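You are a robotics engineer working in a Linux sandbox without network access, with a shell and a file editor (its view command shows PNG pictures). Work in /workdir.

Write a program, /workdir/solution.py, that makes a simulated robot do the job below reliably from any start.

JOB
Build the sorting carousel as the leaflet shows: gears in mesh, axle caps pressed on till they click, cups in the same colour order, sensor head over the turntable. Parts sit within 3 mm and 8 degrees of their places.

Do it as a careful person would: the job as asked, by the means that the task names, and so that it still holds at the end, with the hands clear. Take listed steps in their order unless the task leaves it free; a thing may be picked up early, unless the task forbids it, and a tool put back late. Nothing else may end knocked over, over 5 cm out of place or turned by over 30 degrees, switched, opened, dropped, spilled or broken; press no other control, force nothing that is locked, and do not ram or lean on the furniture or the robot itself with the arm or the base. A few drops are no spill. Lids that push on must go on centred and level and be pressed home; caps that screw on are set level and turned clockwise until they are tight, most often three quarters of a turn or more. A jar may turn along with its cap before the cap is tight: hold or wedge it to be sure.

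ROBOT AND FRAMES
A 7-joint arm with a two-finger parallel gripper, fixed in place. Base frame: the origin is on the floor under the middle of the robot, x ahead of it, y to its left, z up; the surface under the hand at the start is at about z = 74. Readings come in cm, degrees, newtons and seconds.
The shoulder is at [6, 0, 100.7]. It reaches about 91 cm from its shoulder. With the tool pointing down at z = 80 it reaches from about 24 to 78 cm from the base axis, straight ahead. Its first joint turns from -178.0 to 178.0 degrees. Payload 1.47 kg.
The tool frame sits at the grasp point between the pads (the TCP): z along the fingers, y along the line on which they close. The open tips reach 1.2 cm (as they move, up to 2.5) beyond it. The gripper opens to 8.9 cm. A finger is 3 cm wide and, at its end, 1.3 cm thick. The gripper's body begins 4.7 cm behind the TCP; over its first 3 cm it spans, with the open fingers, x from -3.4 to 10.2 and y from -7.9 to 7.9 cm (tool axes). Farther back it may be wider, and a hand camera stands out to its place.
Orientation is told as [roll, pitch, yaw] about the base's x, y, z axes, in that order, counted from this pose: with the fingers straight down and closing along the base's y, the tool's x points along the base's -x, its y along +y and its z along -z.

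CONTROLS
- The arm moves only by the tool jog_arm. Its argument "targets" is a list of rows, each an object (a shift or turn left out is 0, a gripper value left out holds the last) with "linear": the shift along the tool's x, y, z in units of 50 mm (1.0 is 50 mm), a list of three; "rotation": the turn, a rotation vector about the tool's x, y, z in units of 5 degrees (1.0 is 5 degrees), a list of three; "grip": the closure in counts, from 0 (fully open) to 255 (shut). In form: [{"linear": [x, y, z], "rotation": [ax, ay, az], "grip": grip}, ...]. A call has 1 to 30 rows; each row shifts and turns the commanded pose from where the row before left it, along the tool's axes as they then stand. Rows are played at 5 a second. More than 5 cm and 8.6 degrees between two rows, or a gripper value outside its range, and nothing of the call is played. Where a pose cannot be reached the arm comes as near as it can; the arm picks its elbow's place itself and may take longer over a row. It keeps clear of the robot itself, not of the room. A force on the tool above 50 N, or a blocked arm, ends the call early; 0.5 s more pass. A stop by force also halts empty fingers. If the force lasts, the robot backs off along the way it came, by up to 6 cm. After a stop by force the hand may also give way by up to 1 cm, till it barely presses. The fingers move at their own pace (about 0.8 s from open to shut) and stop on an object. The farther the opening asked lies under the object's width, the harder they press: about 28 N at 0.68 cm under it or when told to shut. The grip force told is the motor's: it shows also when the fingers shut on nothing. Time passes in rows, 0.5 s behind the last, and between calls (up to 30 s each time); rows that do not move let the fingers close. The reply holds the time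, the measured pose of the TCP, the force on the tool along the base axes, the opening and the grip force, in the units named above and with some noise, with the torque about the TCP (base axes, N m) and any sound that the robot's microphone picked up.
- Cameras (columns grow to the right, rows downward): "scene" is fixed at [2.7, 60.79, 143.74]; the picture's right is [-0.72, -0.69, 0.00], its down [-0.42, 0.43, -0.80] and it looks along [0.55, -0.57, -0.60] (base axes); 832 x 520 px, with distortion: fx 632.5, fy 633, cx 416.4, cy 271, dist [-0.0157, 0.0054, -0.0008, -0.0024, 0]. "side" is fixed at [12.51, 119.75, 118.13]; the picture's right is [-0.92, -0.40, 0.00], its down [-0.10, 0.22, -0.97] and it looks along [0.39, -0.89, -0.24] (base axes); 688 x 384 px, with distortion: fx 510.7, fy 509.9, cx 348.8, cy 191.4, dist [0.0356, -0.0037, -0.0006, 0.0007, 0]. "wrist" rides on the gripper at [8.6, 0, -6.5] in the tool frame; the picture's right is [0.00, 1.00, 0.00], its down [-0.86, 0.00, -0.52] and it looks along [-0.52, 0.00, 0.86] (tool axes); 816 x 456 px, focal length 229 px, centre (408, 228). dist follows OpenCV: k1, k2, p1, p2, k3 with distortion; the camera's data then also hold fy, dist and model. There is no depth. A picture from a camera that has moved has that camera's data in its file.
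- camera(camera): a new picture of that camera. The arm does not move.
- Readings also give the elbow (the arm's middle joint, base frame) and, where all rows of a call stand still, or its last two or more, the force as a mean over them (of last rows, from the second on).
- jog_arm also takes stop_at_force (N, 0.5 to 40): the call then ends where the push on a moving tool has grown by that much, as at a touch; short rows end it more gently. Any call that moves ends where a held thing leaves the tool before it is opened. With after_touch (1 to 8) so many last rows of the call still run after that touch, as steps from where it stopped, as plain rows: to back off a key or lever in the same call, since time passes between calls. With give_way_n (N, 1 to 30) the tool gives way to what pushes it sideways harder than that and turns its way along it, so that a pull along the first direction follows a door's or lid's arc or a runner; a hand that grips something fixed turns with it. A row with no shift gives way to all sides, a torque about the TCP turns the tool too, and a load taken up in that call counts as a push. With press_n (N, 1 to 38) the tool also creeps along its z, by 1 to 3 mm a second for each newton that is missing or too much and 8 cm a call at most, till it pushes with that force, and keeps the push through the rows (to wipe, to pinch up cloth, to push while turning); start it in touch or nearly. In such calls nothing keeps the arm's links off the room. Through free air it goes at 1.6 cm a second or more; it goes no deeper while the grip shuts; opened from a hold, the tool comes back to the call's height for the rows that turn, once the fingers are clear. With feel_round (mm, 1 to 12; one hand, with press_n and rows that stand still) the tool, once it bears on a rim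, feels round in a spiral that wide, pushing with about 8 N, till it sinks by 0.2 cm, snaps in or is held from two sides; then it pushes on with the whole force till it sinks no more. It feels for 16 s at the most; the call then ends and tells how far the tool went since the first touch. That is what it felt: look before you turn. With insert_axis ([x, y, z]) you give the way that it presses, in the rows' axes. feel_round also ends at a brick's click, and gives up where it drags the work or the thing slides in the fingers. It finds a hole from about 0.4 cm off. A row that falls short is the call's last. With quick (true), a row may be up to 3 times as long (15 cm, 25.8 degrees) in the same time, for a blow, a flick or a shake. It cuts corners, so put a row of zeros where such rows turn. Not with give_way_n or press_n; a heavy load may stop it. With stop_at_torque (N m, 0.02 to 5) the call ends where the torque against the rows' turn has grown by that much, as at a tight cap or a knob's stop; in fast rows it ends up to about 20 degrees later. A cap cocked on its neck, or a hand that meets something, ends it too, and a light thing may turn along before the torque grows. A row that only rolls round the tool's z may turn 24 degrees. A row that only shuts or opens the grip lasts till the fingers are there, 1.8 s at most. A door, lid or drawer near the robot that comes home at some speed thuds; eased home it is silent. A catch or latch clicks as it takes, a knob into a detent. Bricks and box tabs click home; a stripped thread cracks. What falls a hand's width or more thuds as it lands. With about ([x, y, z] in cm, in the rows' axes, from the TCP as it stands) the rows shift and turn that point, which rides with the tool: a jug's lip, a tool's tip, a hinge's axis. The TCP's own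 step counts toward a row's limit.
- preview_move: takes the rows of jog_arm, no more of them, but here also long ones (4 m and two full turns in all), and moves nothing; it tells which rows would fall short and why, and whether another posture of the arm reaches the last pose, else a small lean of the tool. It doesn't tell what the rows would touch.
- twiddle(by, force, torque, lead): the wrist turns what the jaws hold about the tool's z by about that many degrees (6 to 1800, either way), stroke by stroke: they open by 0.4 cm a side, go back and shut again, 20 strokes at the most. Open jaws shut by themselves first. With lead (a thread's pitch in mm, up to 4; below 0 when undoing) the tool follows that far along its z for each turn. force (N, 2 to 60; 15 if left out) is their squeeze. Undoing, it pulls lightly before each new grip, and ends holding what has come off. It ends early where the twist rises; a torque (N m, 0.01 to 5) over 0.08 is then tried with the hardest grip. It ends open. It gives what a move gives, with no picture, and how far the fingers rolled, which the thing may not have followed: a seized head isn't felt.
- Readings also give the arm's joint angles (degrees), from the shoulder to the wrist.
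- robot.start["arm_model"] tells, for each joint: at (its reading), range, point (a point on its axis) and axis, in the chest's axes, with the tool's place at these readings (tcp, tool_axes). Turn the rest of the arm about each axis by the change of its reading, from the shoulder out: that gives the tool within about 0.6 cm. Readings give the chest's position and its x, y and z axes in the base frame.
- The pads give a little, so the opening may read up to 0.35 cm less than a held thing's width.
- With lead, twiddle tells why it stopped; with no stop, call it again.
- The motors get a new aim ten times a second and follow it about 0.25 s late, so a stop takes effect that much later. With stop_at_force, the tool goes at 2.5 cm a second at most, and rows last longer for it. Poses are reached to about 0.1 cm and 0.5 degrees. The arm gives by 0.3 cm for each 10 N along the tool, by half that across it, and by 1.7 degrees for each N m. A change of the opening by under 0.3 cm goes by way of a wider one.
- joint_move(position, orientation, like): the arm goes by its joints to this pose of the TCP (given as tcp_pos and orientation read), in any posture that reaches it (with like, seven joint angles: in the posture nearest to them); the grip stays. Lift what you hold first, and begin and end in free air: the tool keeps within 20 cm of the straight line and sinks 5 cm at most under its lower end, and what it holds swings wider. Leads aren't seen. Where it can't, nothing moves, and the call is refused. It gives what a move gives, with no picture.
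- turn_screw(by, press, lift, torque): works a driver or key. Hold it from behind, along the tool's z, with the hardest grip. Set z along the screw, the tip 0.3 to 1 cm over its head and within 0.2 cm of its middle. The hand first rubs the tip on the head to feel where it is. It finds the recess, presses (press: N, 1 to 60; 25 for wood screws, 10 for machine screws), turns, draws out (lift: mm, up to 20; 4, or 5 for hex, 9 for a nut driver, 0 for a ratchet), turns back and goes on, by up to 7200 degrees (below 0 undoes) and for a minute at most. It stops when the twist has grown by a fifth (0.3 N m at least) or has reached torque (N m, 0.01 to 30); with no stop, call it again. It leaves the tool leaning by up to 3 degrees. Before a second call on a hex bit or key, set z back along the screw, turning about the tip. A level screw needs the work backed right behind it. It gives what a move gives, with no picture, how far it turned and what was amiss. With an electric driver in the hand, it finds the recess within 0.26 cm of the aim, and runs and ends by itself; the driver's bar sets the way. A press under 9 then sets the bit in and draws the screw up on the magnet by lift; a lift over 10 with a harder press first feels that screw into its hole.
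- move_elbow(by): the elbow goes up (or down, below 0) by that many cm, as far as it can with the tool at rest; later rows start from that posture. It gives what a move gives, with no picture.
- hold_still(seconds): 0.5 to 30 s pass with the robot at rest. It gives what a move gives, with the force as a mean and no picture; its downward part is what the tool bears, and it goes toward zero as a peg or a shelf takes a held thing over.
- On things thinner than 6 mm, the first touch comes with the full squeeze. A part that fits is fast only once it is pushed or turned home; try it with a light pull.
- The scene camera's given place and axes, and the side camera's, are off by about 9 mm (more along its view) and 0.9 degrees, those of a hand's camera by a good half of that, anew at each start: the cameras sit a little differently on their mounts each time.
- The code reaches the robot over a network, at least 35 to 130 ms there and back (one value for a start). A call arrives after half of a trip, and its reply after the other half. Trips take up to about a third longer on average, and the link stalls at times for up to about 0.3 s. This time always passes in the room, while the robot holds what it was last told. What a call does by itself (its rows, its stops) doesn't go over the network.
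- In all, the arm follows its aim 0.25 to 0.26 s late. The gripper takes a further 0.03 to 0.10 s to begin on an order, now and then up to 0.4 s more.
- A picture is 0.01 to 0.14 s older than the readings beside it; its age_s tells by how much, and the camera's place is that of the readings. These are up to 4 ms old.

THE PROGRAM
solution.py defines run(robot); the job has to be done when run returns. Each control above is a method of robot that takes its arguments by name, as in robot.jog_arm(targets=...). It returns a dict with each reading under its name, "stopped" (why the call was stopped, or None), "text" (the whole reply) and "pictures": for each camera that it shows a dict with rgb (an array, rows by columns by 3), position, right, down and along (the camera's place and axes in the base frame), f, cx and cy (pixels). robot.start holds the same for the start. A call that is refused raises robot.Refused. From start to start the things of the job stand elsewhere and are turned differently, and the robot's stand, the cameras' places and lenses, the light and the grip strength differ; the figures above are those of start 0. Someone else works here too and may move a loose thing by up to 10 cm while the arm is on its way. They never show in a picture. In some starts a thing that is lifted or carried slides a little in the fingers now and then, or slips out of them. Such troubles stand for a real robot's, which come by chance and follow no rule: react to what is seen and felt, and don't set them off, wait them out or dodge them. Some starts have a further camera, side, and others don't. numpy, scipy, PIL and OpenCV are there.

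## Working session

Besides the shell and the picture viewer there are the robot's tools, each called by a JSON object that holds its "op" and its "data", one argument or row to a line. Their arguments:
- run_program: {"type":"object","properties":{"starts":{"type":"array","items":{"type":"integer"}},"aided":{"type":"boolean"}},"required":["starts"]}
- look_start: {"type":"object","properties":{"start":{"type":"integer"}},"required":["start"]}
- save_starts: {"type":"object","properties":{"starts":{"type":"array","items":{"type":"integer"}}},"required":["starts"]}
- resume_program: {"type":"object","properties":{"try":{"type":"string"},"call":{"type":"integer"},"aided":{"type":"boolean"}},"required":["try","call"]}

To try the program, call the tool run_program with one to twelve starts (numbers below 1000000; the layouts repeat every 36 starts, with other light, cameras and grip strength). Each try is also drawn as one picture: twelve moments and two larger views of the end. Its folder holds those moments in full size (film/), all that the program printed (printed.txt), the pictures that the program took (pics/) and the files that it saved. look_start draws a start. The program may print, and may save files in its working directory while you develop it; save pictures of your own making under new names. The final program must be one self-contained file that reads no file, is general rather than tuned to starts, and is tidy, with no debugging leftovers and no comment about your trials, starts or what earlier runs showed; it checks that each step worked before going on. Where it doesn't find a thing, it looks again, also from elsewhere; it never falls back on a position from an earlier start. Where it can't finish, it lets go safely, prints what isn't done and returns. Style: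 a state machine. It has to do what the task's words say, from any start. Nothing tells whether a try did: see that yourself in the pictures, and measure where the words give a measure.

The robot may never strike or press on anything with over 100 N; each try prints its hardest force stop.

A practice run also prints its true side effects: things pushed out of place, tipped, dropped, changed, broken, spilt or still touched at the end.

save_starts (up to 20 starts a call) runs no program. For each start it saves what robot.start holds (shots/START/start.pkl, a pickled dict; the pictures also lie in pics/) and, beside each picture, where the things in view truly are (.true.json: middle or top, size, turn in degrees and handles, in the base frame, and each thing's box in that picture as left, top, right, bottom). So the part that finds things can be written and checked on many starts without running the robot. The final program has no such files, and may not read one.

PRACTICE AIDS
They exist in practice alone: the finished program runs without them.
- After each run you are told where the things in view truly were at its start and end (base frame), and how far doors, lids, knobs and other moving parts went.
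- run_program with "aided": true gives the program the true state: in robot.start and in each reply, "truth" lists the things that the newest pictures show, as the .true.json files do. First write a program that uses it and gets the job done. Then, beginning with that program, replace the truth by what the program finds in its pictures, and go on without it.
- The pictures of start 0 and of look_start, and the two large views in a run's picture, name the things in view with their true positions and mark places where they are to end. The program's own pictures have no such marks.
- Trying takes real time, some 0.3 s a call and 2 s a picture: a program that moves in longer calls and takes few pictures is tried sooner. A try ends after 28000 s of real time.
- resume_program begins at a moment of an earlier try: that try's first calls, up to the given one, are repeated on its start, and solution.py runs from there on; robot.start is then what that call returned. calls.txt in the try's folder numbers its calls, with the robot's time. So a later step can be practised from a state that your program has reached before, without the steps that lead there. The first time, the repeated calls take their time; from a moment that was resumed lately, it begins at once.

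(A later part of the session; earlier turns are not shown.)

```bash
cd /workdir && ls && wc -l src/*.py && cat src/10_head.py src/20_kit.py
```

```text
dev
pics
runs
shots
solution.py
src
start0
tmp
  197 src/10_head.py
  105 src/20_kit.py
  166 src/30_vision.py
  243 src/35_find.py
  192 src/40_arm.py
  120 src/50_world.py
  185 src/60_plan.py
  364 src/70_job.py
 1572 total
"""Builds the sorting carousel of the leaflet, guided by the wrist camera.

Units are cm, degrees and newtons. A part's own frame has its origin in the middle of its
foot (on its bore, if it has one) and z up as the part stands in the finished carousel.
"""
import functools
import itertools

import cv2
import numpy as np
from scipy.spatial import ConvexHull, cKDTree
from scipy.spatial.transform import Rotation

UP = np.array([0.0, 0.0, 1.0])
TABLE = 74.0


# ---------------------------------------------------------------- geometry

class Pose:
    """A rigid placement: rotation matrix R and origin t."""

    def __init__(self, R=np.eye(3), t=(0, 0, 0)):
        self.R, self.t = np.asarray(R, float), np.asarray(t, float)

    def __call__(self, points):
        return np.asarray(points, float) @ self.R.T + self.t

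    def __matmul__(self, other):
        return Pose(self.R @ other.R, self(other.t))

    def inverse(self):
        return Pose(self.R.T, -self.R.T @ self.t)

    def moved(self, by):
        return Pose(self.R, self.t + by)

    def raised(self, by):
        return self.moved(UP * by)

    def turned(self, rotation, about):
        """This pose after a turn (rotation vector, degrees) about a point."""
        R = turn(rotation)
        return Pose(R @ self.R, R @ (self.t - about) + about)

    @property
    def yaw(self):
        return heading(self.R[:, 0])


def turn(vector):
    return cv2.Rodrigues(np.radians(np.asarray(vector, float)))[0]


def turn_between(a, b):
    """The rotation vector (degrees, outer axes) that takes rotation a to rotation b."""
    return Rotation.from_matrix(b @ a.T).as_rotvec(degrees=True)


def standing(x, y, z, yaw=0.0):
    return Pose(turn((0, 0, yaw)), (x, y, z))


def heading(v):
    return float(np.degrees(np.arctan2(v[1], v[0])))


def toward(angle):
    return np.array([np.cos(np.radians(angle)), np.sin(np.radians(angle)), 0.0])


def wrap(angle, period=360.0):
    return (angle + period / 2) % period - period / 2


def length(v):
    return np.sqrt(np.einsum('...i,...i', v, v))


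def unit(v):
    return v / np.maximum(length(v), 1e-9)[..., None]


def circle(radius, at=(0, 0), count=32):
    a = np.arange(count) * 2 * np.pi / count
    return np.c_[np.cos(a), np.sin(a)] * radius + at


def rectangle(dx, dy, at=(0, 0), corner=0.0):
    """Counter-clockwise outline of a rectangle, with rounded corners if asked."""
    points = []
    for k, sign in enumerate([(1, 1), (-1, 1), (-1, -1), (1, -1)]):
        a = np.radians(90 * k + np.linspace(0, 90, 5 if corner else 1))
        points.append(np.multiply(sign, (dx / 2 - corner, dy / 2 - corner))
                      + corner * np.c_[np.cos(a), np.sin(a)])
    return np.vstack(points) + at


def level(outline, z):
    return np.c_[outline, np.full(len(outline), z)]


def prism(outline, low, high, bevel=0.0):
    """The corners of an upright prism whose top edge may be bevelled."""
    if not bevel:
        return np.vstack([level(outline, low), level(outline, high)])
    middle, half = outline.mean(0), np.ptp(outline, axis=0) / 2
    top = middle + (outline - middle) * (half - bevel) / half
    return np.vstack([prism(outline, low, high - bevel), level(top, high)])


def box(x, y, z):
    return np.array(list(itertools.product(x, y, z)), float)


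def along_loop(loop, spacing):
    """Evenly spaced points on a closed polyline, and its direction at each."""
    steps = np.roll(loop, -1, 0) - loop
    ends = np.cumsum(length(steps))
    count = max(8, int(ends[-1] / spacing))
    s = (np.arange(count) + 0.5) * ends[-1] / count
    i = np.searchsorted(ends, s)
    directions = unit(steps[i])
    return loop[i] + steps[i] - directions * (ends[i] - s)[:, None], directions


class Solid:
    """A convex body."""

    def __init__(self, corners):
        self.corners = np.asarray(corners, float)
        self.planes = np.unique(ConvexHull(self.corners).equations.round(5), axis=0)

    def hides(self, points, eye, grow=-0.03):
        """Which points lie behind this body as seen from the eye."""
        normals, offsets = self.planes[:, :3], self.planes[:, 3:] - grow
        start = normals @ points.T + offsets
        change = normals @ eye[:, None] + offsets - start
        with np.errstate(divide='ignore', invalid='ignore'):
            cross = -start / change
        enter = np.where(change < 0, cross, 0).max(0)
        leave = np.where(change >= 0, cross, 1).min(0)
        return np.maximum(enter, 0) < np.minimum(leave, 1)

    def outline(self, eye, spacing):
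        """Points on the silhouette, the direction along it and a direction out of the body."""
        middle = self.corners.mean(0)
        ahead = unit(middle - eye)
        rays = self.corners - eye
        flat = np.delete(rays / (rays @ ahead)[:, None], np.argmax(abs(ahead)), axis=1)
        loop = self.corners[cv2.convexHull(flat.astype(np.float32), returnPoints=False)[:, 0]]
        points, directions = along_loop(loop, spacing)
        return points, directions, unit(points - middle)


class Rim:
    """The edge round a flat face; the loop runs counter-clockwise as seen from outside."""

    def __init__(self, loop, shade, spacing):
        self.points, self.directions = along_loop(loop, min(spacing, np.ptp(loop, axis=0).max() / 10))
        self.normal, self.shade = unit(np.cross(loop, np.roll(loop, -1, 0)).sum(0)), shade
        self.outward = np.cross(self.directions, self.normal)


class Shape:
    """What a thing looks like.

    bodies: (corners, shade) of convex bodies whose silhouettes show;
    rims: (loop, shade) of faces whose edges show when the face is seen squarely enough (facing);
    cores: further bodies, which only hide what is behind them.
    A shade is 1 where the inside of an edge is the brighter side, -1 where it is the darker
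    side and 0 where either may be.
    """

    def __init__(self, bodies, rims=(), cores=(), spacing=0.1, facing=0.1):
        self.bodies = [(Solid(corners), shade) for corners, shade in bodies]
        self.solids = [solid for solid, _ in self.bodies] + [Solid(corners) for corners in cores]
        self.rims = [Rim(loop, shade, spacing) for loop, shade in rims]
        self.spacing, self.facing = spacing, facing
        self.corners = np.vstack([solid.corners for solid in self.solids] + [rim.points for rim in self.rims])
        self.middle = (self.corners.min(0) + self.corners.max(0)).round(2) / 2
        self.inner = np.ptp(self.corners[:, :2], axis=0).min() / 2

    def edges(self, eye):
        """Points, directions, outward directions and shades of the edges seen from the eye."""
        found = [(*solid.outline(eye, self.spacing), shade, np.zeros(3)) for solid, shade in self.bodies]
        found += [(rim.points, rim.directions, rim.outward, rim.shade, rim.normal) for rim in self.rims
                  if rim.normal @ unit(eye - rim.points[0]) > self.facing]
        if not found:
            return *np.zeros((3, 0, 3)), np.zeros(0)
        points, directions, outward = (np.vstack([edge[k] for edge in found]) for k in range(3))
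        shades = np.concatenate([np.full(len(edge[0]), edge[3]) for edge in found])
        seen = ~self.hides(np.vstack([edge[0] + 0.15 * edge[4] for edge in found]), eye)
        return points[seen], directions[seen], outward[seen], shades[seen]

    def hides(self, points, eye, grow=-0.03):
        return np.any([solid.hides(points, eye, grow) for solid in self.solids], axis=0)


# ---------------------------------------------------------------- the kit

MODULE = 0.25
BORE = 0.42
PLATE_SIZE = (28.22, 14.94)
PLATE_TOP = 1.0
# Plate frame: x from the mast's socket toward the crank, y away from the lettering.
AXLES = {'large gear': (-3.53, 0.0, 9.3), 'medium gear': (2.67, -2.03, 4.4),
         'small gear': (6.02, 1.0, 4.4), 'pinion': (9.34, -0.78, 7.39)}
SOCKET = (-12.13, 0.0)
SOCKET_TOP = 3.0
MAST_LENGTH = 10.2
TEETH = {'large gear': 32, 'medium gear': 20, 'small gear': 16, 'pinion': 14}
SEATS = [4.3 * toward(45 + 90 * k)[:2] for k in range(4)]


def gear_outline(teeth):
    pitch = MODULE * teeth / 2
    flank = np.array([(pitch - 0.31, 0.15), (pitch, 0.13), (pitch + 0.18, 0.05)])
    tooth = level(np.vstack([flank * (1, -1), flank[::-1]]), 0)
    return np.vstack([standing(0, 0, 0, 360 * k / teeth)(tooth)[:, :2] for k in range(teeth)])


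def gear_shape(teeth, hub):
    disc = prism(circle(MODULE * teeth / 2 - 0.31), 0, 1)
    rims = [(level(gear_outline(teeth), 1), 0), (level(circle(BORE), 3.8 if hub else 1), -1)]
    if not hub:
        return Shape([], rims, [disc], 0.08)
    return Shape([(SQUARE_BLOCK, 0), (prism(circle(1.25), 1, 2.8), 0)], rims, [disc], 0.08)


def cap_corners():
    profile = [(0.88, 0), (0.88, 1.33), (0.76, 1.46), (0.5, 1.54), (0.1, 1.58)]
    return np.vstack([level(circle(r), z) for r, z in profile])


def plate_shape():
    screws = list(itertools.product((-12.99, 12.99), (-6.4, 6.4)))
    rims = [(level(rectangle(side, side, SOCKET), SOCKET_TOP), shade) for side, shade in ((2.56, 1), (1.45, -1))]
    rims += [(level(circle(r, at), PLATE_TOP + 0.3), shade) for at in screws for r, shade in ((0.41, 1), (0.2, -1))]
    cores = [prism(rectangle(2.56, 2.56, SOCKET), PLATE_TOP, SOCKET_TOP)]
    cores += [prism(circle(0.4, (x, y), 12), PLATE_TOP, top, 0.1) for x, y, top in AXLES.values()]
    return Shape([(SLAB, -1)], rims, cores, 0.25)


def cup_shape():
    return Shape([(prism(circle(1.97, count=48), 0, 2.38, 0.04), 0)], [(level(circle(1.76, count=48), 2.38), -1)])


class Kind:
    """A kind of part.

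    period: the turn after which it looks the same (0: round); pitch: that of its teeth;
    hold: how far above its foot the fingertips belong;
    grips: (direction of the camera, width, place between the fingers) in its own frame.
    """

    def __init__(self, name, shape, colour, period, hold, grips):
        self.name, self.shape, self.colour = name, shape, colour
        self.period, self.hold, self.grips = period, hold, grips
        self.pitch = 360 / TEETH[name] if name in TEETH else None


def all_round(width, step=15.0, first=0.0):
    return [(angle, width, (0, 0)) for angle in np.arange(first, 360, step)]


def across_and_along(width, span, across_at, along_at):
    return ([(angle, width, (across_at, 0)) for angle in (0, 180)]
            + [(angle, span, (along_at, 0)) for angle in (90, 270)])


SQUARE_BLOCK = prism(rectangle(1.6, 1.6), 2.8, 3.8, 0.1)
SQUARE = Shape([(SQUARE_BLOCK, 0)], [(level(rectangle(side, side), z), 0) for side, z in ((1.6, 3.7), (1.4, 3.8))],
               spacing=0.05)
SLAB = prism(rectangle(*PLATE_SIZE, corner=0.76), 0, PLATE_TOP, 0.05)
PLATE, PLATE_OUTLINE = plate_shape(), Shape([(SLAB, -1)], spacing=0.5)
BUSH = Shape([(prism(circle(0.885), 0, 1.38), 0)], [(level(circle(0.43), 1.28), 0)], spacing=0.06)
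CAP = Shape([(cap_corners(), -1)], spacing=0.06)
TURNTABLE = Shape([(prism(circle(6.69, count=64), 0, 0.45), 0)],
                  [(level(circle(1.39), 3), 1), (level(circle(BORE), 3), -1)]
                  + [(level(circle(r, at), 1.05), shade) for at in SEATS for r, shade in ((2.05, -1), (2.34, 1))],
                  [prism(circle(1.39), 0.45, 3)], 0.2)
CRANK = Shape([(prism(rectangle(5.08, 2.59, (1.24, 0), 0.64), 0, 1, 0.05), 0),
               (prism(circle(0.75, (2.79, 0)), 1, 3.58, 0.2), 0)], [(level(rectangle(1.66, 1.66), 1), 0)])
MAST_FACE = np.array([(0.7, -0.68, 0.08), (0.7, 0.68, 0.08), (0.7, 0.68, 10.12), (0.7, -0.68, 10.12)])
MAST = Shape([], [(standing(0, 0, 0, yaw)(MAST_FACE), 0) for yaw in range(0, 360, 90)],
             [prism(rectangle(1.4, 1.4), 0, MAST_LENGTH)], facing=0.55)
HEAD = Shape([(prism(rectangle(6.78, 2.38, (2.2, 0), 0.1), 0, 2.4, 0.08), 0)], [(level(circle(0.815, (4.29, 0)), 2.42), -1)])
CUP_COLOURS = {'red': 'red', 'green': 'green', 'blue': 'blue', 'yellow': 'gold'}
KINDS = {kind.name: kind for kind in [
    Kind('bush', BUSH, 'gold', 0, 0.2, all_round(1.77)),
    Kind('cap', CAP, 'dark', 0, 0.25, all_round(1.76)),
    Kind('large gear', gear_shape(TEETH['large gear'], True), 'green', 90, 1.3, all_round(2.5)),
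    Kind('medium gear', gear_shape(TEETH['medium gear'], False), 'orange', 18, 0.12, all_round(5.45, 18, 9)),
    Kind('small gear', gear_shape(TEETH['small gear'], False), 'purple', 22.5, 0.12, all_round(4.43, 22.5, 11.25)),
    Kind('pinion', gear_shape(TEETH['pinion'], True), 'pale', 180, 1.3, all_round(2.5)),
    Kind('turntable', TURNTABLE, 'pale', 90, 1.4, all_round(2.78)),
    Kind('crank', CRANK, 'dark', 360, 0.15, across_and_along(2.59, 5.08, 0.5, 1.24)),
    Kind('mast', MAST, 'pale', 90, 6.0, all_round(1.4, 90)),
    Kind('sensor head', HEAD, 'teal', 360, 0.7, across_and_along(2.38, 6.78, 0.8, 2.2)),
    *[Kind(f'{name} cup', cup_shape(), colour, 0, 1.0, all_round(3.95)) for name, colour in CUP_COLOURS.items()],
]}
```

```bash
cd /workdir && cat src/30_vision.py src/35_find.py
```

```text
# ---------------------------------------------------------------- fitting shapes to pictures

GIVEN_MOUNT = Pose(np.array([[0, -0.8562, -0.5167], [1, 0, 0], [0, -0.5167, 0.8562]]), (8.62, 0, -6.455))


def tip_reach(opening):
    """How far the fingertips, which swing on links, reach beyond the grasp point."""
    return float(np.sqrt(5.5 ** 2 - (opening / 2 - 0.89) ** 2) - 3.0)


def finger_bodies(opening):
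    """The pads, fingers, links and palm that stand in the wrist camera's picture."""
    tip, y = tip_reach(opening), opening / 2
    bodies = [box((-3.5, 3.5), (-5.5, 5.5), (-8, -5.1))]
    for side in (1, -1):
        bodies.append(box((-1.5, 1.5), side * np.array([y, y + 0.75]), (tip - 3, tip)))
        bodies.append(box((-1.5, 1.5), side * np.array([y, y + 1.5]), (tip - 5, tip - 1)))
        bodies.append(np.vstack([box((-1.9, 1.9), side * np.array([y, y + 3.8]), (tip - 6, tip - 3.8)),
                                 box((-1.9, 1.9), side * np.array([1.0, 5.0]), (-7, -6))]))
    return bodies


class View:
    """A wrist picture, with the tool's pose and the camera's mount on the tool."""

    def __init__(self, picture, tool, opening, mount):
        self.rgb = np.asarray(picture['rgb'], np.float32)
        self.focal = picture['f']
        self.centre = np.array([picture['cx'], picture['cy']]) - 0.5
        self.tool, self.mount = tool, mount
        self.fingers = finger_bodies(opening)
        self.smooth = cv2.GaussianBlur(self.rgb, (0, 0), 0.6)

    @property
    def camera(self):
        return self.tool @ self.mount

    @property
    def pixels(self):
        return np.stack(np.meshgrid(np.arange(self.rgb.shape[1]), np.arange(self.rgb.shape[0])), -1)

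    def project(self, points, mount=None):
        camera = self.tool @ (mount or self.mount)
        q = (np.asarray(points) - camera.t) @ camera.R
        return q[..., :2] / np.maximum(q[..., 2:], 0.01) * self.focal + self.centre

    def on_plane(self, pixels, z):
        """Where the rays through the pixels meet the level plane at height z."""
        flat = (np.asarray(pixels) - self.centre) / self.focal
        rays = np.concatenate([flat, np.ones_like(flat[..., :1])], -1) @ self.camera.R.T
        return self.camera.t + rays * (z - self.camera.t[2]) / np.minimum(rays[..., 2:], -0.01)

    def fill(self, bodies):
        """A mask of the pixels that convex bodies, each given by its corners, cover."""
        mask = np.zeros(self.rgb.shape[:2], np.uint8)
        for corners in bodies:
            pixels = np.clip(self.project(corners), -2e4, 2e4)
            cv2.fillConvexPoly(mask, cv2.convexHull((pixels * 16).round().astype(np.int32)), 1, shift=4)
        return mask

    def silhouette(self, shape, pose):
        return self.fill(pose(solid.corners) for solid in shape.solids)

    def open_view(self):
        """The pixels that are clear of the hand and of the picture's border."""
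        hand = self.fill(self.tool(body) for body in self.fingers)
        return cv2.dilate(hand, np.ones((5, 5)), borderType=cv2.BORDER_CONSTANT, borderValue=1) == 0

    @staticmethod
    def mask_at(mask, pixels):
        grid = np.clip(pixels, -9, 9999).astype(np.float32)
        return cv2.remap(mask.view(np.uint8), grid[..., 0], grid[..., 1], cv2.INTER_NEAREST) > 0

    def shows(self, points):
        return self.mask_at(self.open_view, self.project(points)[None])[0]

    def sample(self, pixels):
        grid = pixels.astype(np.float32)
        return cv2.remap(self.smooth, grid[..., 0], grid[..., 1], cv2.INTER_LINEAR, borderMode=cv2.BORDER_REPLICATE)

    def contrast(self, pixels, normals, shades, span=0.7):
        """The step in colour across edges; the last axis but one runs over the edges."""
        step = self.sample(pixels - span * normals) - self.sample(pixels + span * normals)
        return np.where(step @ np.ones(3, np.float32) * shades >= 0, length(step) / np.sqrt(3), 0.0)

    def edges(self, shape, pose, others=()):
        """The shape's visible edge points (own frame), their picture normals and shades."""
        eye = self.camera.t
        own, directions, outward, shades = shape.edges(pose.inverse()(eye))
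        if not len(own):
            return own, np.zeros((0, 2)), shades
        points = pose(own)
        seen = self.shows(points)
        for other, place in others:
            back = place.inverse()
            seen[seen] = ~other.hides(back(points[seen]), back(eye), 0.0)
        pixels = self.project(points)
        along = unit(self.project(pose(own + 0.01 * directions)) - pixels)
        normals = np.c_[along[:, 1], -along[:, 0]]
        out = self.project(pose(own + 0.01 * outward)) - pixels
        normals *= np.where((normals * out).sum(1) < 0, -1, 1)[:, None]
        return own[seen], normals[seen], shades[seen]

    def nearest_edges(self, pixels, normals, shades, reach):
        """How far along each normal the picture's edge lies, a weight for it, and whether it darkens there."""
        offsets = np.linspace(-reach, reach, int(4 * reach) + 1)
        strength = self.contrast(pixels + offsets[:, None, None] * normals, normals[None], shades)
        inner = strength[1:-1]
        peaks = np.where((inner > strength[:-2]) & (inner >= strength[2:]), inner, 0)
        nearness = np.exp(-(offsets[1:-1, None] / (0.8 * reach)) ** 2)
        k, i = np.argmax(np.sqrt(peaks) * nearness, axis=0), np.arange(len(pixels))
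        before, top, after = strength[k, i], strength[k + 1, i], strength[k + 2, i]
        fraction = np.clip(0.5 * (before - after) / np.minimum(before - 2 * top + after, -1e-6), -0.5, 0.5)
        miss = offsets[k + 1] + fraction * (offsets[1] - offsets[0])
        inside, outside = self.sample(pixels + (miss + [[-1], [1]])[..., None] * normals).mean(-1)
        return miss, peaks[k, i] / (peaks[k, i] + 15), np.tanh((inside - outside) / 10)


class Fit:
    """A shape's pose in a picture. match is the share of its edges that the picture bears out."""

    def __init__(self, pose, match, count, numbers):
        self.pose, self.match, self.count, self.numbers = pose, match, count, numbers


def fit_edges(views, shape, model, numbers, spreads, reaches=(3, 3, 2, 2, 1.5, 1.5), others=()):
    """Moves a shape till its edges lie on those in the pictures.

    model(numbers) gives the shape's pose and the camera's mount (None: as it is); spreads say
    how far each number is expected to lie from zero. One more unknown is the blur's bloom, by
    which every edge appears shifted toward its darker side.
    """
    numbers, stiffness = np.array(numbers, float), np.array([*spreads, 0.25]) ** -2
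    match = count = 0
    for reach in reaches:
        pose, mount = model(numbers)
        nudged = [model(numbers + 1e-3 * e) for e in np.eye(len(numbers))]
        rows = []
        for view in views:
            view.mount = mount or view.mount
            own, normals, shades = view.edges(shape, pose, others)
            if len(own) >= 10:
                pixels = view.project(pose(own))
                miss, weight, darkening = view.nearest_edges(pixels, normals, shades, reach)
                slopes = [((view.project(p(own), m) - pixels) * normals).sum(1) / 1e-3 for p, m in nudged]
                rows.append(np.column_stack([miss, weight, *slopes, darkening]))
        if not rows:
            return Fit(pose, 0.0, 0, numbers)
        rows = np.vstack(rows)
        miss, weight, slope, left = rows[:, 0], rows[:, 1], rows[:, 2:], rows[:, 0]
        for _ in range(4):
            w = weight / (1 + (left / (0.3 * reach)) ** 2) ** 2
            step = np.linalg.solve(slope.T * w @ slope + np.diag(stiffness),
                                   slope.T * w @ miss - stiffness * [*numbers, 0])
            left = miss - slope @ step
        numbers += step[:-1]
        match, count = float(np.mean((abs(left) < 0.8) & (weight > 0.25))), len(miss)
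    return Fit(model(numbers)[0], match, count, numbers)


def on_level(pose):
    """A model for fit_edges: the pose shifted along x and y, and turned about the vertical."""
    return lambda n: (pose.turned((0, 0, n[2]), pose.t).moved((n[0], n[1], 0)), None)


# ---------------------------------------------------------------- finding things

HUES = {'red': (-15, 20), 'orange': (-50, 12), 'gold': (-79, 17), 'green': (-140, 22),
        'teal': (180, 12), 'blue': (153, 15), 'purple': (63, 25)}
GREY = np.array([-0.06, 0.15])
LYING = turn((0, 90, 0))


def colour_masks(view, table_colour):
    """Which pixels have which colour, judged against the colour of the table."""
    shade = np.log(view.smooth + 3) - np.log(table_colour + 3)
    brightness = shade.mean(-1)
    tint = shade[..., ::2] - shade[..., 1:2]
    off_grey = tint - GREY
    hue, strength = np.degrees(np.arctan2(off_grey[..., 1], off_grey[..., 0])), length(off_grey)
    masks = {name: (abs(wrap(hue - middle)) < width) & (strength > 0.45) for name, (middle, width) in HUES.items()}
    masks['table'] = (length(tint) < 0.16) & (tint[..., 1] < 0.075) & (abs(brightness + 0.1) < 0.5)
    masks['pale'] = (strength < 0.1) & (tint[..., 1] >= 0.075) & (brightness > -0.8)
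    masks['dark'] = (brightness < -0.65) & (strength < 0.3)
    return {name: mask & view.open_view for name, mask in masks.items()}


def plan_view(view, frame, xs, ys):
    """The pixels at which a level grid in the frame appears, and whether the picture shows them."""
    pixels = view.project(frame(level(np.array(list(itertools.product(xs, ys))), 0))).reshape(len(xs), len(ys), 2)
    return pixels, view.mask_at(view.open_view, pixels)


def find_plate(view):
    """The pose of a dark rectangle of the plate's size, which may yet be off by half a turn."""
    xs, ys = np.arange(5, 105, 0.5), np.arange(-90, 90, 0.5)
    pixels, seen = plan_view(view, standing(0, 0, TABLE + PLATE_TOP / 2), xs, ys)
    brightness = view.sample(pixels).mean(-1)
    dark = np.where(seen, brightness < 0.58 * np.median(brightness[seen]), 0.4).astype(np.float32)
    in_reach = abs(np.hypot(xs[:, None], ys) - 65) < 25
    around = level(np.array(list(itertools.product(np.linspace(-20, 20, 81), repeat=2))), 0)
    best = (0, 0, 0, 0)
    for yaw in range(0, 180, 3):
        outside = (abs(standing(0, 0, 0, -yaw)(around)[:, :2]) - np.divide(PLATE_SIZE, 2)).max(1)
        inner, band = outside < 0, (outside > 0) & (outside < 2.5)
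        kernel = (inner / inner.sum() - band / band.sum()).reshape(81, 81).astype(np.float32)
        score = cv2.filter2D(dark, -1, kernel) * in_reach
        i, j = np.unravel_index(score.argmax(), score.shape)
        best = max(best, (score[i, j], xs[i], ys[j], yaw))
    score, x, y, yaw = best
    if score < 0.45:
        return None
    return standing(x, y, TABLE, yaw)


def calibrate(views, guess):
    """The fit of the plate, and the camera's mount, that explain all the views of the plate."""
    def model(n, half_turn=0):
        return (standing(guess.t[0] + n[0], guess.t[1] + n[1], TABLE, guess.yaw + half_turn + n[2]),
                GIVEN_MOUNT @ Pose(turn(n[3:6]), n[6:9]))

    spreads = (2, 2, 3, 1, 1, 1, 1, 1, 1)
    rough = fit_edges(views, PLATE_OUTLINE, model, np.zeros(9), spreads, (40, 40, 30, 30, 20, 20, 14, 10, 6, 4, 3))
    fit = max((fit_edges(views, PLATE, functools.partial(model, half_turn=half_turn), rough.numbers, spreads)
               for half_turn in (0, 180)), key=lambda fit: fit.match)
    return fit, model(fit.numbers)[1]


def table_colour_around(views, plate):
    ring = plate(along_loop(level(rectangle(PLATE_SIZE[0] + 6, PLATE_SIZE[1] + 6), 0), 0.5)[0])
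    return np.median(np.vstack([view.sample(view.project(ring)[None])[0][view.shows(ring)] for view in views]), 0)


class Part:
    """A part where it was last seen; sureness is 0 to 1, distance that of the camera then."""

    def __init__(self, kind, pose, sureness=1.0, distance=0.0):
        self.kind, self.pose, self.sureness, self.distance = kind, pose, sureness, distance

    @property
    def corners(self):
        return self.pose(self.kind.shape.corners)

    @property
    def middle(self):
        return self.pose(self.kind.shape.middle)

    def covers(self, point):
        footprint = cv2.convexHull(self.corners[:, :2].astype(np.float32))
        return cv2.pointPolygonTest(footprint, (float(point[0]), float(point[1])), True) > -0.4


def resting(shape, attitude, yaw, place):
    """The pose of a shape that rests in this attitude with its middle over the place."""
    R = turn((0, 0, yaw)) @ attitude
    middle = R @ shape.middle
    return Pose(R, place - (middle[0], middle[1], (shape.corners @ R[2]).min()))


def best_start(view, shape, poses, reach, others=()):
    """Of these poses, each shifted by up to reach cm, the one on the strongest edges."""
    stride = max(1.0, reach / 3 * view.focal / length(poses[0](shape.middle) - view.camera.t))
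    shifts = stride * np.array(list(itertools.product(range(-3, 4) if reach else [0], repeat=2)))
    best, best_score = poses[0], 0
    for pose in poses:
        own, normals, shades = view.edges(shape, pose, others)
        if len(own) < 10:
            continue
        contrast = view.contrast(view.project(pose(own)) + shifts[:, None], normals[None], shades, 0.7 * stride)
        scores = (contrast / (contrast + 20)).mean(1)
        if scores.max() > best_score:
            middle = pose(shape.middle)
            shifted = view.on_plane(view.project(middle) + shifts[scores.argmax()], middle[2])
            best, best_score = pose.moved(shifted - middle), scores.max()
    return best


def spun(pose, shape, angles):
    return [pose.turned((0, 0, angle), pose(shape.middle)) for angle in angles]


def turned_to_square(view, kind, pose, others):
    """A gear's pose, turned by whole teeth so that the square on its hub fits the picture best."""
    shifts = 0.7 * np.array(list(itertools.product(range(-2, 3), repeat=2)))[:, None]

    def score(pose):
        own, normals, shades = view.edges(SQUARE, pose, others)
        if len(own) < 10:
            return -1
        pixels = view.project(pose(own)) + shifts
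        across, along = (view.contrast(pixels, way[None], shades) for way in (normals, normals[:, ::-1] * (1, -1)))
        return ((across - along) / (across + along + 4)).mean(1).max()

    return max(spun(pose, kind.shape, np.arange(0, kind.period - 1, kind.pitch)), key=score)


def fit_resting(view, kind, guess, others=()):
    """Fits a part that rests near the guess, turned any way about the vertical."""
    shape, upright = kind.shape, guess.R[2, 2] > 0.9
    period = kind.period if upright else 180 if kind.name == 'mast' else 360

    def refined(start):
        return fit_edges([view], shape, on_level(start), np.zeros(3), (0.5, 0.5, 5 if period else 0.01), others=others)

    angles = np.arange(6) * kind.pitch / 6 if kind.pitch and upright else np.arange(0, min(period, 180) or 1, 6)
    halves = (0, 180) if period == 360 else (0,)
    fit = max((refined(best_start(view, shape, spun(guess, shape, angles + half), 0.25 if kind.pitch else 0.5, others))
               for half in halves), key=lambda fit: fit.match)
    if kind.pitch and upright:
        fit.pose = turned_to_square(view, kind, fit.pose, others)
    return fit


def judge(view, masks, kind, fit):
    """How sure it is, from 0 to 1, that a fitted outline is a loose part of this kind."""
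    inside = (view.silhouette(kind.shape, fit.pose) > 0) & view.open_view
    hull = view.fill([fit.pose(kind.shape.corners)])
    ring = (cv2.dilate(hull, np.ones((17, 17))) > cv2.dilate(hull, np.ones((9, 9)))) & view.open_view
    if fit.count < 30 or not inside.any() or not ring.any():
        return 0.0
    own = mask_of(kind, masks)
    alone = masks['ground'][ring].mean()
    alone = (alone / 0.9) ** 2 if kind.name == 'mast' else alone / 0.5
    return fit.match * min(1, own[inside].mean() / 0.6) * min(1, alone)


def mask_of(kind, masks):
    return masks['dark'] | masks['red'] if kind.name == 'crank' else masks[kind.colour]


def blobs(mask):
    """The middle (column, row) and the area of each patch in a mask."""
    closed = cv2.morphologyEx(mask.astype(np.uint8), cv2.MORPH_CLOSE, np.ones((3, 3)))
    _, _, stats, middles = cv2.connectedComponentsWithStats(cv2.morphologyEx(closed, cv2.MORPH_OPEN, np.ones((3, 3))))
    return [(middle, area) for middle, area in zip(middles[1:], stats[1:, cv2.CC_STAT_AREA]) if area >= 25]


def find_parts(view, masks, zone, kind, floor, wanted):
    """The loose parts of a kind in a zone of the picture, at places that pass the test wanted."""
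    shape, found = kind.shape, []
    attitude = LYING if kind.name == 'mast' else np.eye(3)
    for pixel, area in blobs(mask_of(kind, masks) & zone):
        height = resting(shape, attitude, 0, np.zeros(3))(shape.middle)[2]
        place = view.on_plane(pixel, floor + height) - height * UP
        if not wanted(place):
            continue
        rows, columns = np.nonzero(view.silhouette(shape, resting(shape, attitude, 0, place)) & zone & view.open_view)
        if not 0.35 * len(rows) < area < 2.2 * len(rows):
            continue
        place = view.on_plane(2 * pixel - (columns.mean(), rows.mean()), floor + height) - height * UP
        fit = fit_resting(view, kind, resting(shape, attitude, 0, place))
        found.append(Part(kind, fit.pose, judge(view, masks, kind, fit), length(place - view.camera.t)))
    return [part for part in found if part.sureness > 0.45]


def fit_turn(view, part, others):
    """Fits the turn of a part that sits on its axle."""
    kind, period = part.kind, part.kind.pitch or part.kind.period
    turned = spun(part.pose, kind.shape, np.arange(-period / 2, period / 2, 2))
    fit = max((fit_edges([view], kind.shape, on_level(start), np.zeros(3), (0.1, 0.1, 30), others=others)
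               for start in (part.pose, best_start(view, kind.shape, turned, 0, others))), key=lambda fit: fit.match)
    if kind.pitch:
        fit.pose = turned_to_square(view, kind, fit.pose, others)
    return fit


def fit_seated(view, step, seat, height, others):
    """Fits a part that is on its guide, about this high above its seat."""
    def fit(droop):
        def model(n):
            return seat @ Pose(turn((n[3], n[4] + droop, n[5])), n[:3] + height * UP), None

        spreads = (step.play, step.play, 0.15, 0.2 + 12 * step.play, 0.2 + 25 * step.play, 4 if step.kind.period else 0.01)
        return fit_edges([view], step.kind.shape, model, np.zeros(6), spreads, (4, 3, 3, 2, 2, 1.5, 1.5), others)

    return max((fit(droop) for droop in step.droop), key=lambda fit: fit.match)


def pinch_point(opening):
    return np.array([0, 0, tip_reach(opening) - 0.5])


def refit_held(view, kind, held, opening, slide):
    """Fits a part between the fingers, expected within slide cm of held, a pose in the tool's frame.

    The part can only slide along the pads and swing about the line on which they close.
    """
    def model(n):
        own = held @ standing(0, 0, 0, n[4])
        return view.tool @ own.turned((0, n[3], 0), pinch_point(opening)).moved(n[:3]), None

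    return fit_edges([view], kind.shape, model, np.zeros(5), (slide, 0.05, slide, 10 * slide, 2 if kind.pitch else 0.01))


def fit_held(view, kind, held, opening):
    """The fit of a held part where it was, and the likeliest fit anywhere between the fingers."""
    def likelihood(fit):
        now = view.tool.inverse() @ fit.pose
        shift = length(now(kind.shape.middle) - held(kind.shape.middle))
        return fit.match - 0.15 * shift - 0.008 * length(turn_between(held.R, now.R))

    swung = [[view.tool @ held.turned((0, swing, 0), pinch_point(opening)).moved((x, 0, z))
              for x in np.arange(-0.9, 1, 0.15) for z in np.arange(-0.3, 1, 0.3)] for swing in range(-24, 25, 8)]
    starts = [held] + [view.tool.inverse() @ best_start(view, kind.shape, poses, 0) for poses in swung]
    slid = max((refit_held(view, kind, start, opening, 0.3) for start in starts), key=likelihood)
    return refit_held(view, kind, held, opening, 0.08), slid
```

```bash
cd /workdir && cat src/40_arm.py src/50_world.py
```

```text
# ---------------------------------------------------------------- the arm

SHOULDER = np.array([6.0, 0.0, 100.7])
UPPER_ARM, FOREARM, WRIST_OFFSET, HAND_LENGTH = 29.8, 35.1, 7.6, 24.7
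FINGERS_DOWN = np.diag([-1.0, 1.0, -1.0])
WIDEST = 8.85
GIVE = np.array([0.015, 0.015, 0.03])


class Trouble(Exception):
    """A step did not go as it should."""


def pointing(position, axis, twist):
    """A tool pose; at twist 0 the camera is on the side away from the robot."""
    outward = heading(position - SHOULDER)
    swing = np.cross(-UP, axis)
    lean = turn(unit(swing) * np.degrees(np.arctan2(length(swing), -axis[2])))
    return Pose(lean @ np.c_[toward(outward), toward(outward - 90), -UP] @ turn((0, 0, twist)), position)


def viewpoint(place, lean, twist=0, height=19):
    """A tool pose over a place, or as near to it as is easy to reach, that leans away from the robot."""
    outward = toward(heading(place - SHOULDER))
    distance = np.clip((place - SHOULDER) @ outward, 32, 68)
    position = SHOULDER * (1, 1, 0) + distance * outward + (TABLE + height) * UP
    return pointing(position, unit(outward * np.tan(np.radians(lean)) - UP), twist)


def twist_of(tool):
    return heading(pointing(tool.t, tool.R[:, 2], 0).R.T @ tool.R[:, 0])


def glide(start, end, step=4.0):
    """Tool poses, one for each row, that ease from start to end without winding up the wrist."""
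    first, last = twist_of(start), twist_of(end)
    turning = (abs(last - first - heading(end.t - SHOULDER) + heading(start.t - SHOULDER))
               + 65 * length(end.R[:, 2] - start.R[:, 2]))
    need = max(length(end.t - start.t) / step, turning / 7)
    while True:
        k = np.arange(int(need + 2.6))
        shares = np.minimum(np.minimum(k + 1, len(k) - k) / 2.5, 1).cumsum()
        poses = [pointing(start.t + f * (end.t - start.t), unit(start.R[:, 2] + f * (end.R[:, 2] - start.R[:, 2])),
                          first + f * (last - first)) for f in shares / shares[-1]]
        if all(length(turn_between(a.R, b.R)) < 8.3 for a, b in zip([start] + poses, poses)):
            return poses
        need += 2


def back_off(tool, rise):
    """The tool drawn back along its own axis till it is that much higher."""
    return tool.moved(tool.R[:, 2] * rise / tool.R[2, 2])


def penalty(value, easy, limit):
    """0 up to easy, 1 at the limit, and prohibitive beyond it."""
    share = max(0.0, (value - easy) / (limit - easy))
    return share ** 2 if share <= 1 else 10 * share


def strain(tool):
    """A cost for nearness to the ends of the arm's reach and of its wrist joints."""
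    axis = tool.R[:, 2]
    wrist = flange = tool.t - HAND_LENGTH * axis
    for _ in range(3):
        span, ahead = length(wrist - SHOULDER), unit(wrist - SHOULDER)
        along = (UPPER_ARM ** 2 - FOREARM ** 2 + span ** 2) / (2 * span)
        elbow = SHOULDER + along * ahead + np.sqrt(max(UPPER_ARM ** 2 - along ** 2, 0)) * unit(UP - ahead[2] * ahead)
        forearm = unit(wrist - elbow)
        outward = unit(forearm - (forearm @ axis) * axis)
        wrist = flange - WRIST_OFFSET * outward
    span, bend = length(wrist - SHOULDER), np.degrees(np.arccos(forearm @ axis))
    roll = max(abs(heading(outward @ tool.R)), abs(twist_of(tool)))
    return penalty(span, 61.5, 64.2) + penalty(-span, -24, -16) + 2 * penalty(-bend, -25, 0) + penalty(roll, 110, 155)


def hand_boxes(opening):
    """Low and high corners of boxes round finger, link, palm, camera and wrist (the half with y > 0)."""
    tip, y = tip_reach(opening), opening / 2
    boxes = np.array([(-1.5, y, tip - 5, 1.5, y + 1.3, tip), (-1.9, y, tip - 7, 1.9, y + 3.6, tip - 3.3),
                      (-3.5, -5.5, -15, 3.5, 5.5, -4.7), (0, -4.6, -12, 10.3, 4.6, -4.7), (-5, -5, -30, 5, 5, -15)])
    return boxes[:, :3], boxes[:, 3:]


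def hand_corners(opening):
    return np.vstack([box((a[0], b[0]), (-b[1], b[1]), (a[2], b[2])) for a, b in zip(*hand_boxes(opening))])


def clearance(tool, opening, points):
    """The distance from the hand to the nearest of the points; below 0 if one is inside it."""
    if not len(points):
        return np.inf
    own = tool.R.T @ (points - tool.t).T
    own[1] = abs(own[1])
    low, high = hand_boxes(opening)
    outside = np.maximum(low[..., None] - own, own - high[..., None])
    return (np.sqrt((np.maximum(outside, 0) ** 2).sum(1)) + np.minimum(outside.max(1), 0)).min()


class Arm:
    """The robot's controls in terms of poses. aim is the commanded pose, pose the measured one."""

    def __init__(self, robot):
        self.robot, self.mount, self.grip = robot, GIVEN_MOUNT, 0
        self.read(robot.start)
        self.aim = self.pose
        self.camera_offset = self.pose.t - self.tool_in(robot.start['pictures']['wrist']).t

    def read(self, reply):
        attitude = Rotation.from_euler('xyz', reply['orientation'], degrees=True).as_matrix()
        self.pose = Pose(attitude @ FINGERS_DOWN, reply['tcp_pos'])
        self.opening, self.force = reply['opening'], np.array(reply['contact_force'])
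        self.stopped, self.joints = reply['stopped'], reply['joint angles']
        self.heard = ' '.join(line for line in reply['text'].splitlines() if line.startswith('heard'))

    @staticmethod
    def tool_in(picture):
        axes = Rotation.from_matrix(np.c_[picture['right'], picture['down'], picture['along']])
        return Pose(axes.as_matrix(), picture['position']) @ GIVEN_MOUNT.inverse()

    def view_of(self, picture):
        return View(picture, self.tool_in(picture).moved(self.camera_offset), self.opening, self.mount)

    def look(self):
        return self.view_of(self.robot.camera(camera='wrist')['pictures']['wrist'])

    def play(self, poses, **options):
        """Plays one row for each pose. Tells whether all of them were played."""
        for first in range(0, len(poses), 30):
            rows, way = [], length(poses[-1].t - self.aim.t)
            for pose in poses[first:first + 30]:
                rows.append({'linear': ((pose.t - self.aim.t) @ self.aim.R / 5).round(5).tolist(),
                             'rotation': (turn_between(self.aim.R, pose.R) @ self.aim.R / 5).round(5).tolist(),
                             'grip': self.grip})
                self.aim = pose
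            self.read(self.robot.jog_arm(targets=rows, **options))
            unloaded = self.pose.moved(-self.pose.R @ (GIVE * (self.force @ self.pose.R)))
            miss, slant = unloaded.t - self.aim.t, turn_between(self.aim.R, self.pose.R)
            if self.stopped or length(miss) > 0.9 or length(slant) > 2.5 or 'press_n' in options:
                self.aim = unloaded
                return False
            if length(self.force) < 3 and way > 0.01:
                self.aim = self.aim.turned(0.3 * slant, self.aim.t).moved(0.55 * miss)
        return True

    def follow(self, poses):
        """Goes through free air and comes to rest."""
        if not self.play(poses + poses[-1:]):
            if self.stopped or length(self.aim.t - poses[-1].t) > 4 or not self.play(glide(self.aim, poses[-1], 1.5)):
                raise Trouble(f'the arm did not get there ({self.stopped})')

    def move(self, goal, step=4.0):
        self.follow(glide(self.aim, goal, step))

    def settle(self, goal, within=0.08):
        """Corrects a small miss."""
        for _ in range(4):
            if length(self.pose.t - goal.t) > within and length(self.force) < 3:
                self.play(glide(self.aim, goal, 0.2))

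    def creep(self, goal, force, step=0.3):
        """Goes slowly, and only till something pushes back. Tells whether it got there."""
        return self.play(glide(self.aim, goal, step), stop_at_force=force)

    def press(self, force, rows=3, **options):
        """Pushes straight down with a steady force."""
        self.play([self.aim] * rows, press_n=force, insert_axis=(-self.aim.R[2]).round(4).tolist(), **options)

    def ease(self):
        """Takes the load off the tool."""
        self.play(glide(self.aim, self.pose, 0.3))

    def ask_opening(self, opening):
        """The fingers go to this opening during the next move."""
        self.grip = int(np.interp(opening, (0, 0.81, 1.88, 3.69, 5.4, 7.21, WIDEST), (255, 230, 200, 150, 100, 50, 0)))

    def set_opening(self, opening):
        self.ask_opening(opening)
        self.play([self.aim])

    def unwind(self):
        """Brings the arm to its plain posture, elbow up and camera outward, with the tool in place."""
        outward = heading(self.pose.t - SHOULDER)
        self.read(self.robot.joint_move(position=self.pose.t.tolist(), orientation=[0, 0, wrap(outward + 180)],
                                        like=[outward, 0, 0, 100, 0, 80, 0]))
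        self.aim = self.pose

    def tidy_elbow(self):
        if abs(self.joints[2]) > 45:
            self.read(self.robot.move_elbow(by=8))


# ---------------------------------------------------------------- what is where

def columns(tops, spacing=1.5):
    """Points that stand for upright things, given points on their tops."""
    return np.vstack([tops[tops[:, 2] - drop > TABLE] - drop * UP for drop in np.arange(0, 30, spacing)])


def bulk(shape, pose):
    """Points on the outside of a thing."""
    tops = [pose(rim.points) for rim in shape.rims]
    for solid in shape.solids:
        corners = pose(solid.corners)
        outline = level(cv2.convexHull(corners[:, :2].astype(np.float32))[:, 0], corners[:, 2].max())
        middle = outline.mean(0)
        for share in np.arange(1, 0, -1 / length(outline - middle).max()):
            tops.append(along_loop(middle + share * (outline - middle), 0.25 if share == 1 else 1.0)[0])
    tops = np.vstack(tops)
    return columns(tops[np.unique((tops / 0.3).round(), axis=0, return_index=True)[1]])


class World:
    """The plate, the parts on and around it, and a map of the bare table."""

    XS, YS = np.arange(-70, 70.0), np.arange(-45, 45.0)

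    def __init__(self, plate, table_colour):
        self.plate, self.table_colour = plate, table_colour
        self.floor = plate.t[2]
        self.loose, self.built = [], {}
        self.cells = plate(level(np.array(list(itertools.product(self.XS, self.YS))), 0))
        self.bare = self.off_plate(self.cells) < 1.5
        self.seen = self.bare.copy()

    def off_plate(self, points):
        return (abs(self.plate.inverse()(points)[..., :2]) - np.divide(PLATE_SIZE, 2)).max(-1)

    @property
    def near_edge(self):
        """Where the table ends toward the robot, as y in the plate's frame."""
        return self.YS[np.argmax(self.bare.reshape(len(self.XS), -1).sum(0) > 30)]

    def assembly(self, but=None):
        return [(PLATE, self.plate)] + [(part.kind.shape, part.pose) for part in self.built.values() if part is not but]

    def turn_built(self, name, angle):
        """Takes note that a part has turned on its axle, and with the turntable its cups."""
        axle = self.built[name].pose.t
        for other, part in self.built.items():
            if other == name or name == 'turntable' and other.endswith('cup'):
                part.pose = part.pose.turned((0, 0, angle), axle)

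    def note(self, view, kinds):
        """Takes from a picture where the table is bare and where loose parts of these kinds lie."""
        masks = colour_masks(view, self.table_colour)
        self.seen |= view.shows(self.cells)
        self.bare |= view.mask_at(masks['table'], view.project(self.cells)[None])[0]
        self.loose = [part for part in self.loose if not self.is_gone(part, view, masks)]
        on_table = self.plate.inverse()(view.on_plane(view.pixels, self.floor))[..., 1] > self.near_edge
        known = view.fill([self.plate(SLAB)] + [part.corners for part in self.built.values()])
        beside = cv2.dilate(known, np.ones((3, 3))) == 0
        masks['ground'] = masks['table'] | ~on_table | ~beside
        for kind, zone in itertools.product(kinds, (beside, beside & on_table)):
            for part in find_parts(view, masks, zone, kind, self.floor, lambda place: self.is_news(kind, place, view)):
                self.add(part)
        return masks

    @staticmethod
    def is_gone(part, view, masks):
        inside = (view.silhouette(part.kind.shape, part.pose) > 0) & view.open_view
        return view.shows(part.middle[None])[0] and inside.sum() > 40 and masks['table'][inside].mean() > 0.6

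    def is_news(self, kind, place, view):
        x, y, _ = self.plate.inverse()(place)
        distance = length(place - view.camera.t)
        known = any(length((part.middle - place)[:2]) < 0.8 and part.sureness > 0.7 and part.distance < 1.4 * distance
                    or part.covers(place) and part.sureness > 0.7 and part.kind is not kind for part in self.loose)
        return abs(x) < 60 and self.near_edge < y < 28 and distance < 50 and self.off_plate(place) > 0 and not known

    def add(self, part):
        """Remembers a part, unless something surer is known to be in its place."""
        rivals = [old for old in self.loose if old.covers(part.middle) or part.covers(old.middle)]
        if all(part.sureness + 0.15 * (old.kind is part.kind) > old.sureness for old in rivals):
            self.loose = [old for old in self.loose if old not in rivals] + [part]

    def under(self, part):
        """The cells of the map that a part or its shadow covers."""
        return cKDTree(bulk(part.kind.shape, part.pose)[:, :2]).query(self.cells[:, :2], distance_upper_bound=2)[0] < 2

    def take(self, part):
        self.loose = [other for other in self.loose if other is not part]
        self.bare |= self.under(part)

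    def obstacles(self, but=None):
        """Points on the plate and on the parts."""
        things = self.assembly() + [(part.kind.shape, part.pose) for part in self.loose if part is not but]
        return np.vstack([bulk(shape, pose) for shape, pose in things])

    def surroundings(self):
        """Points on the unknown things that border the bare table.

        They count as tall, except behind the plate, where the leaflet leans back, and except
        for small islands. The table's near edge has only air beyond it.
        """
        free = np.any([self.bare] + [self.under(part) for part in self.loose], axis=0)
        taken = (~free & self.seen).reshape(len(self.XS), -1) & (self.YS > self.near_edge + 2)
        taken = cv2.morphologyEx(taken.view(np.uint8), cv2.MORPH_OPEN, np.ones((2, 2)))
        depth = cv2.distanceTransform(taken, cv2.DIST_L2, 3)
        _, patch, stats, _ = cv2.connectedComponentsWithStats(taken)
        behind = (self.YS > PLATE_SIZE[1] / 2 + 2) & (abs(self.XS) < 25)[:, None]
        heights = np.where(behind, np.minimum(1.8 * depth + 1, 25), 25 * (depth < 2.5)) * taken
        heights = np.minimum(heights, np.where(stats[patch, cv2.CC_STAT_AREA] < 60, 3.5, 25))
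        heights[::2, ::2] = heights[1::2, 1::2] = 0
        return columns((self.cells + heights.reshape(-1, 1) * UP)[heights.ravel() > 0], 3.0)

    @property
    def ceiling(self):
        """A height above everything on the plate."""
        return max(pose(shape.corners)[:, 2].max() for shape, pose in self.assembly()) + 1.3
```

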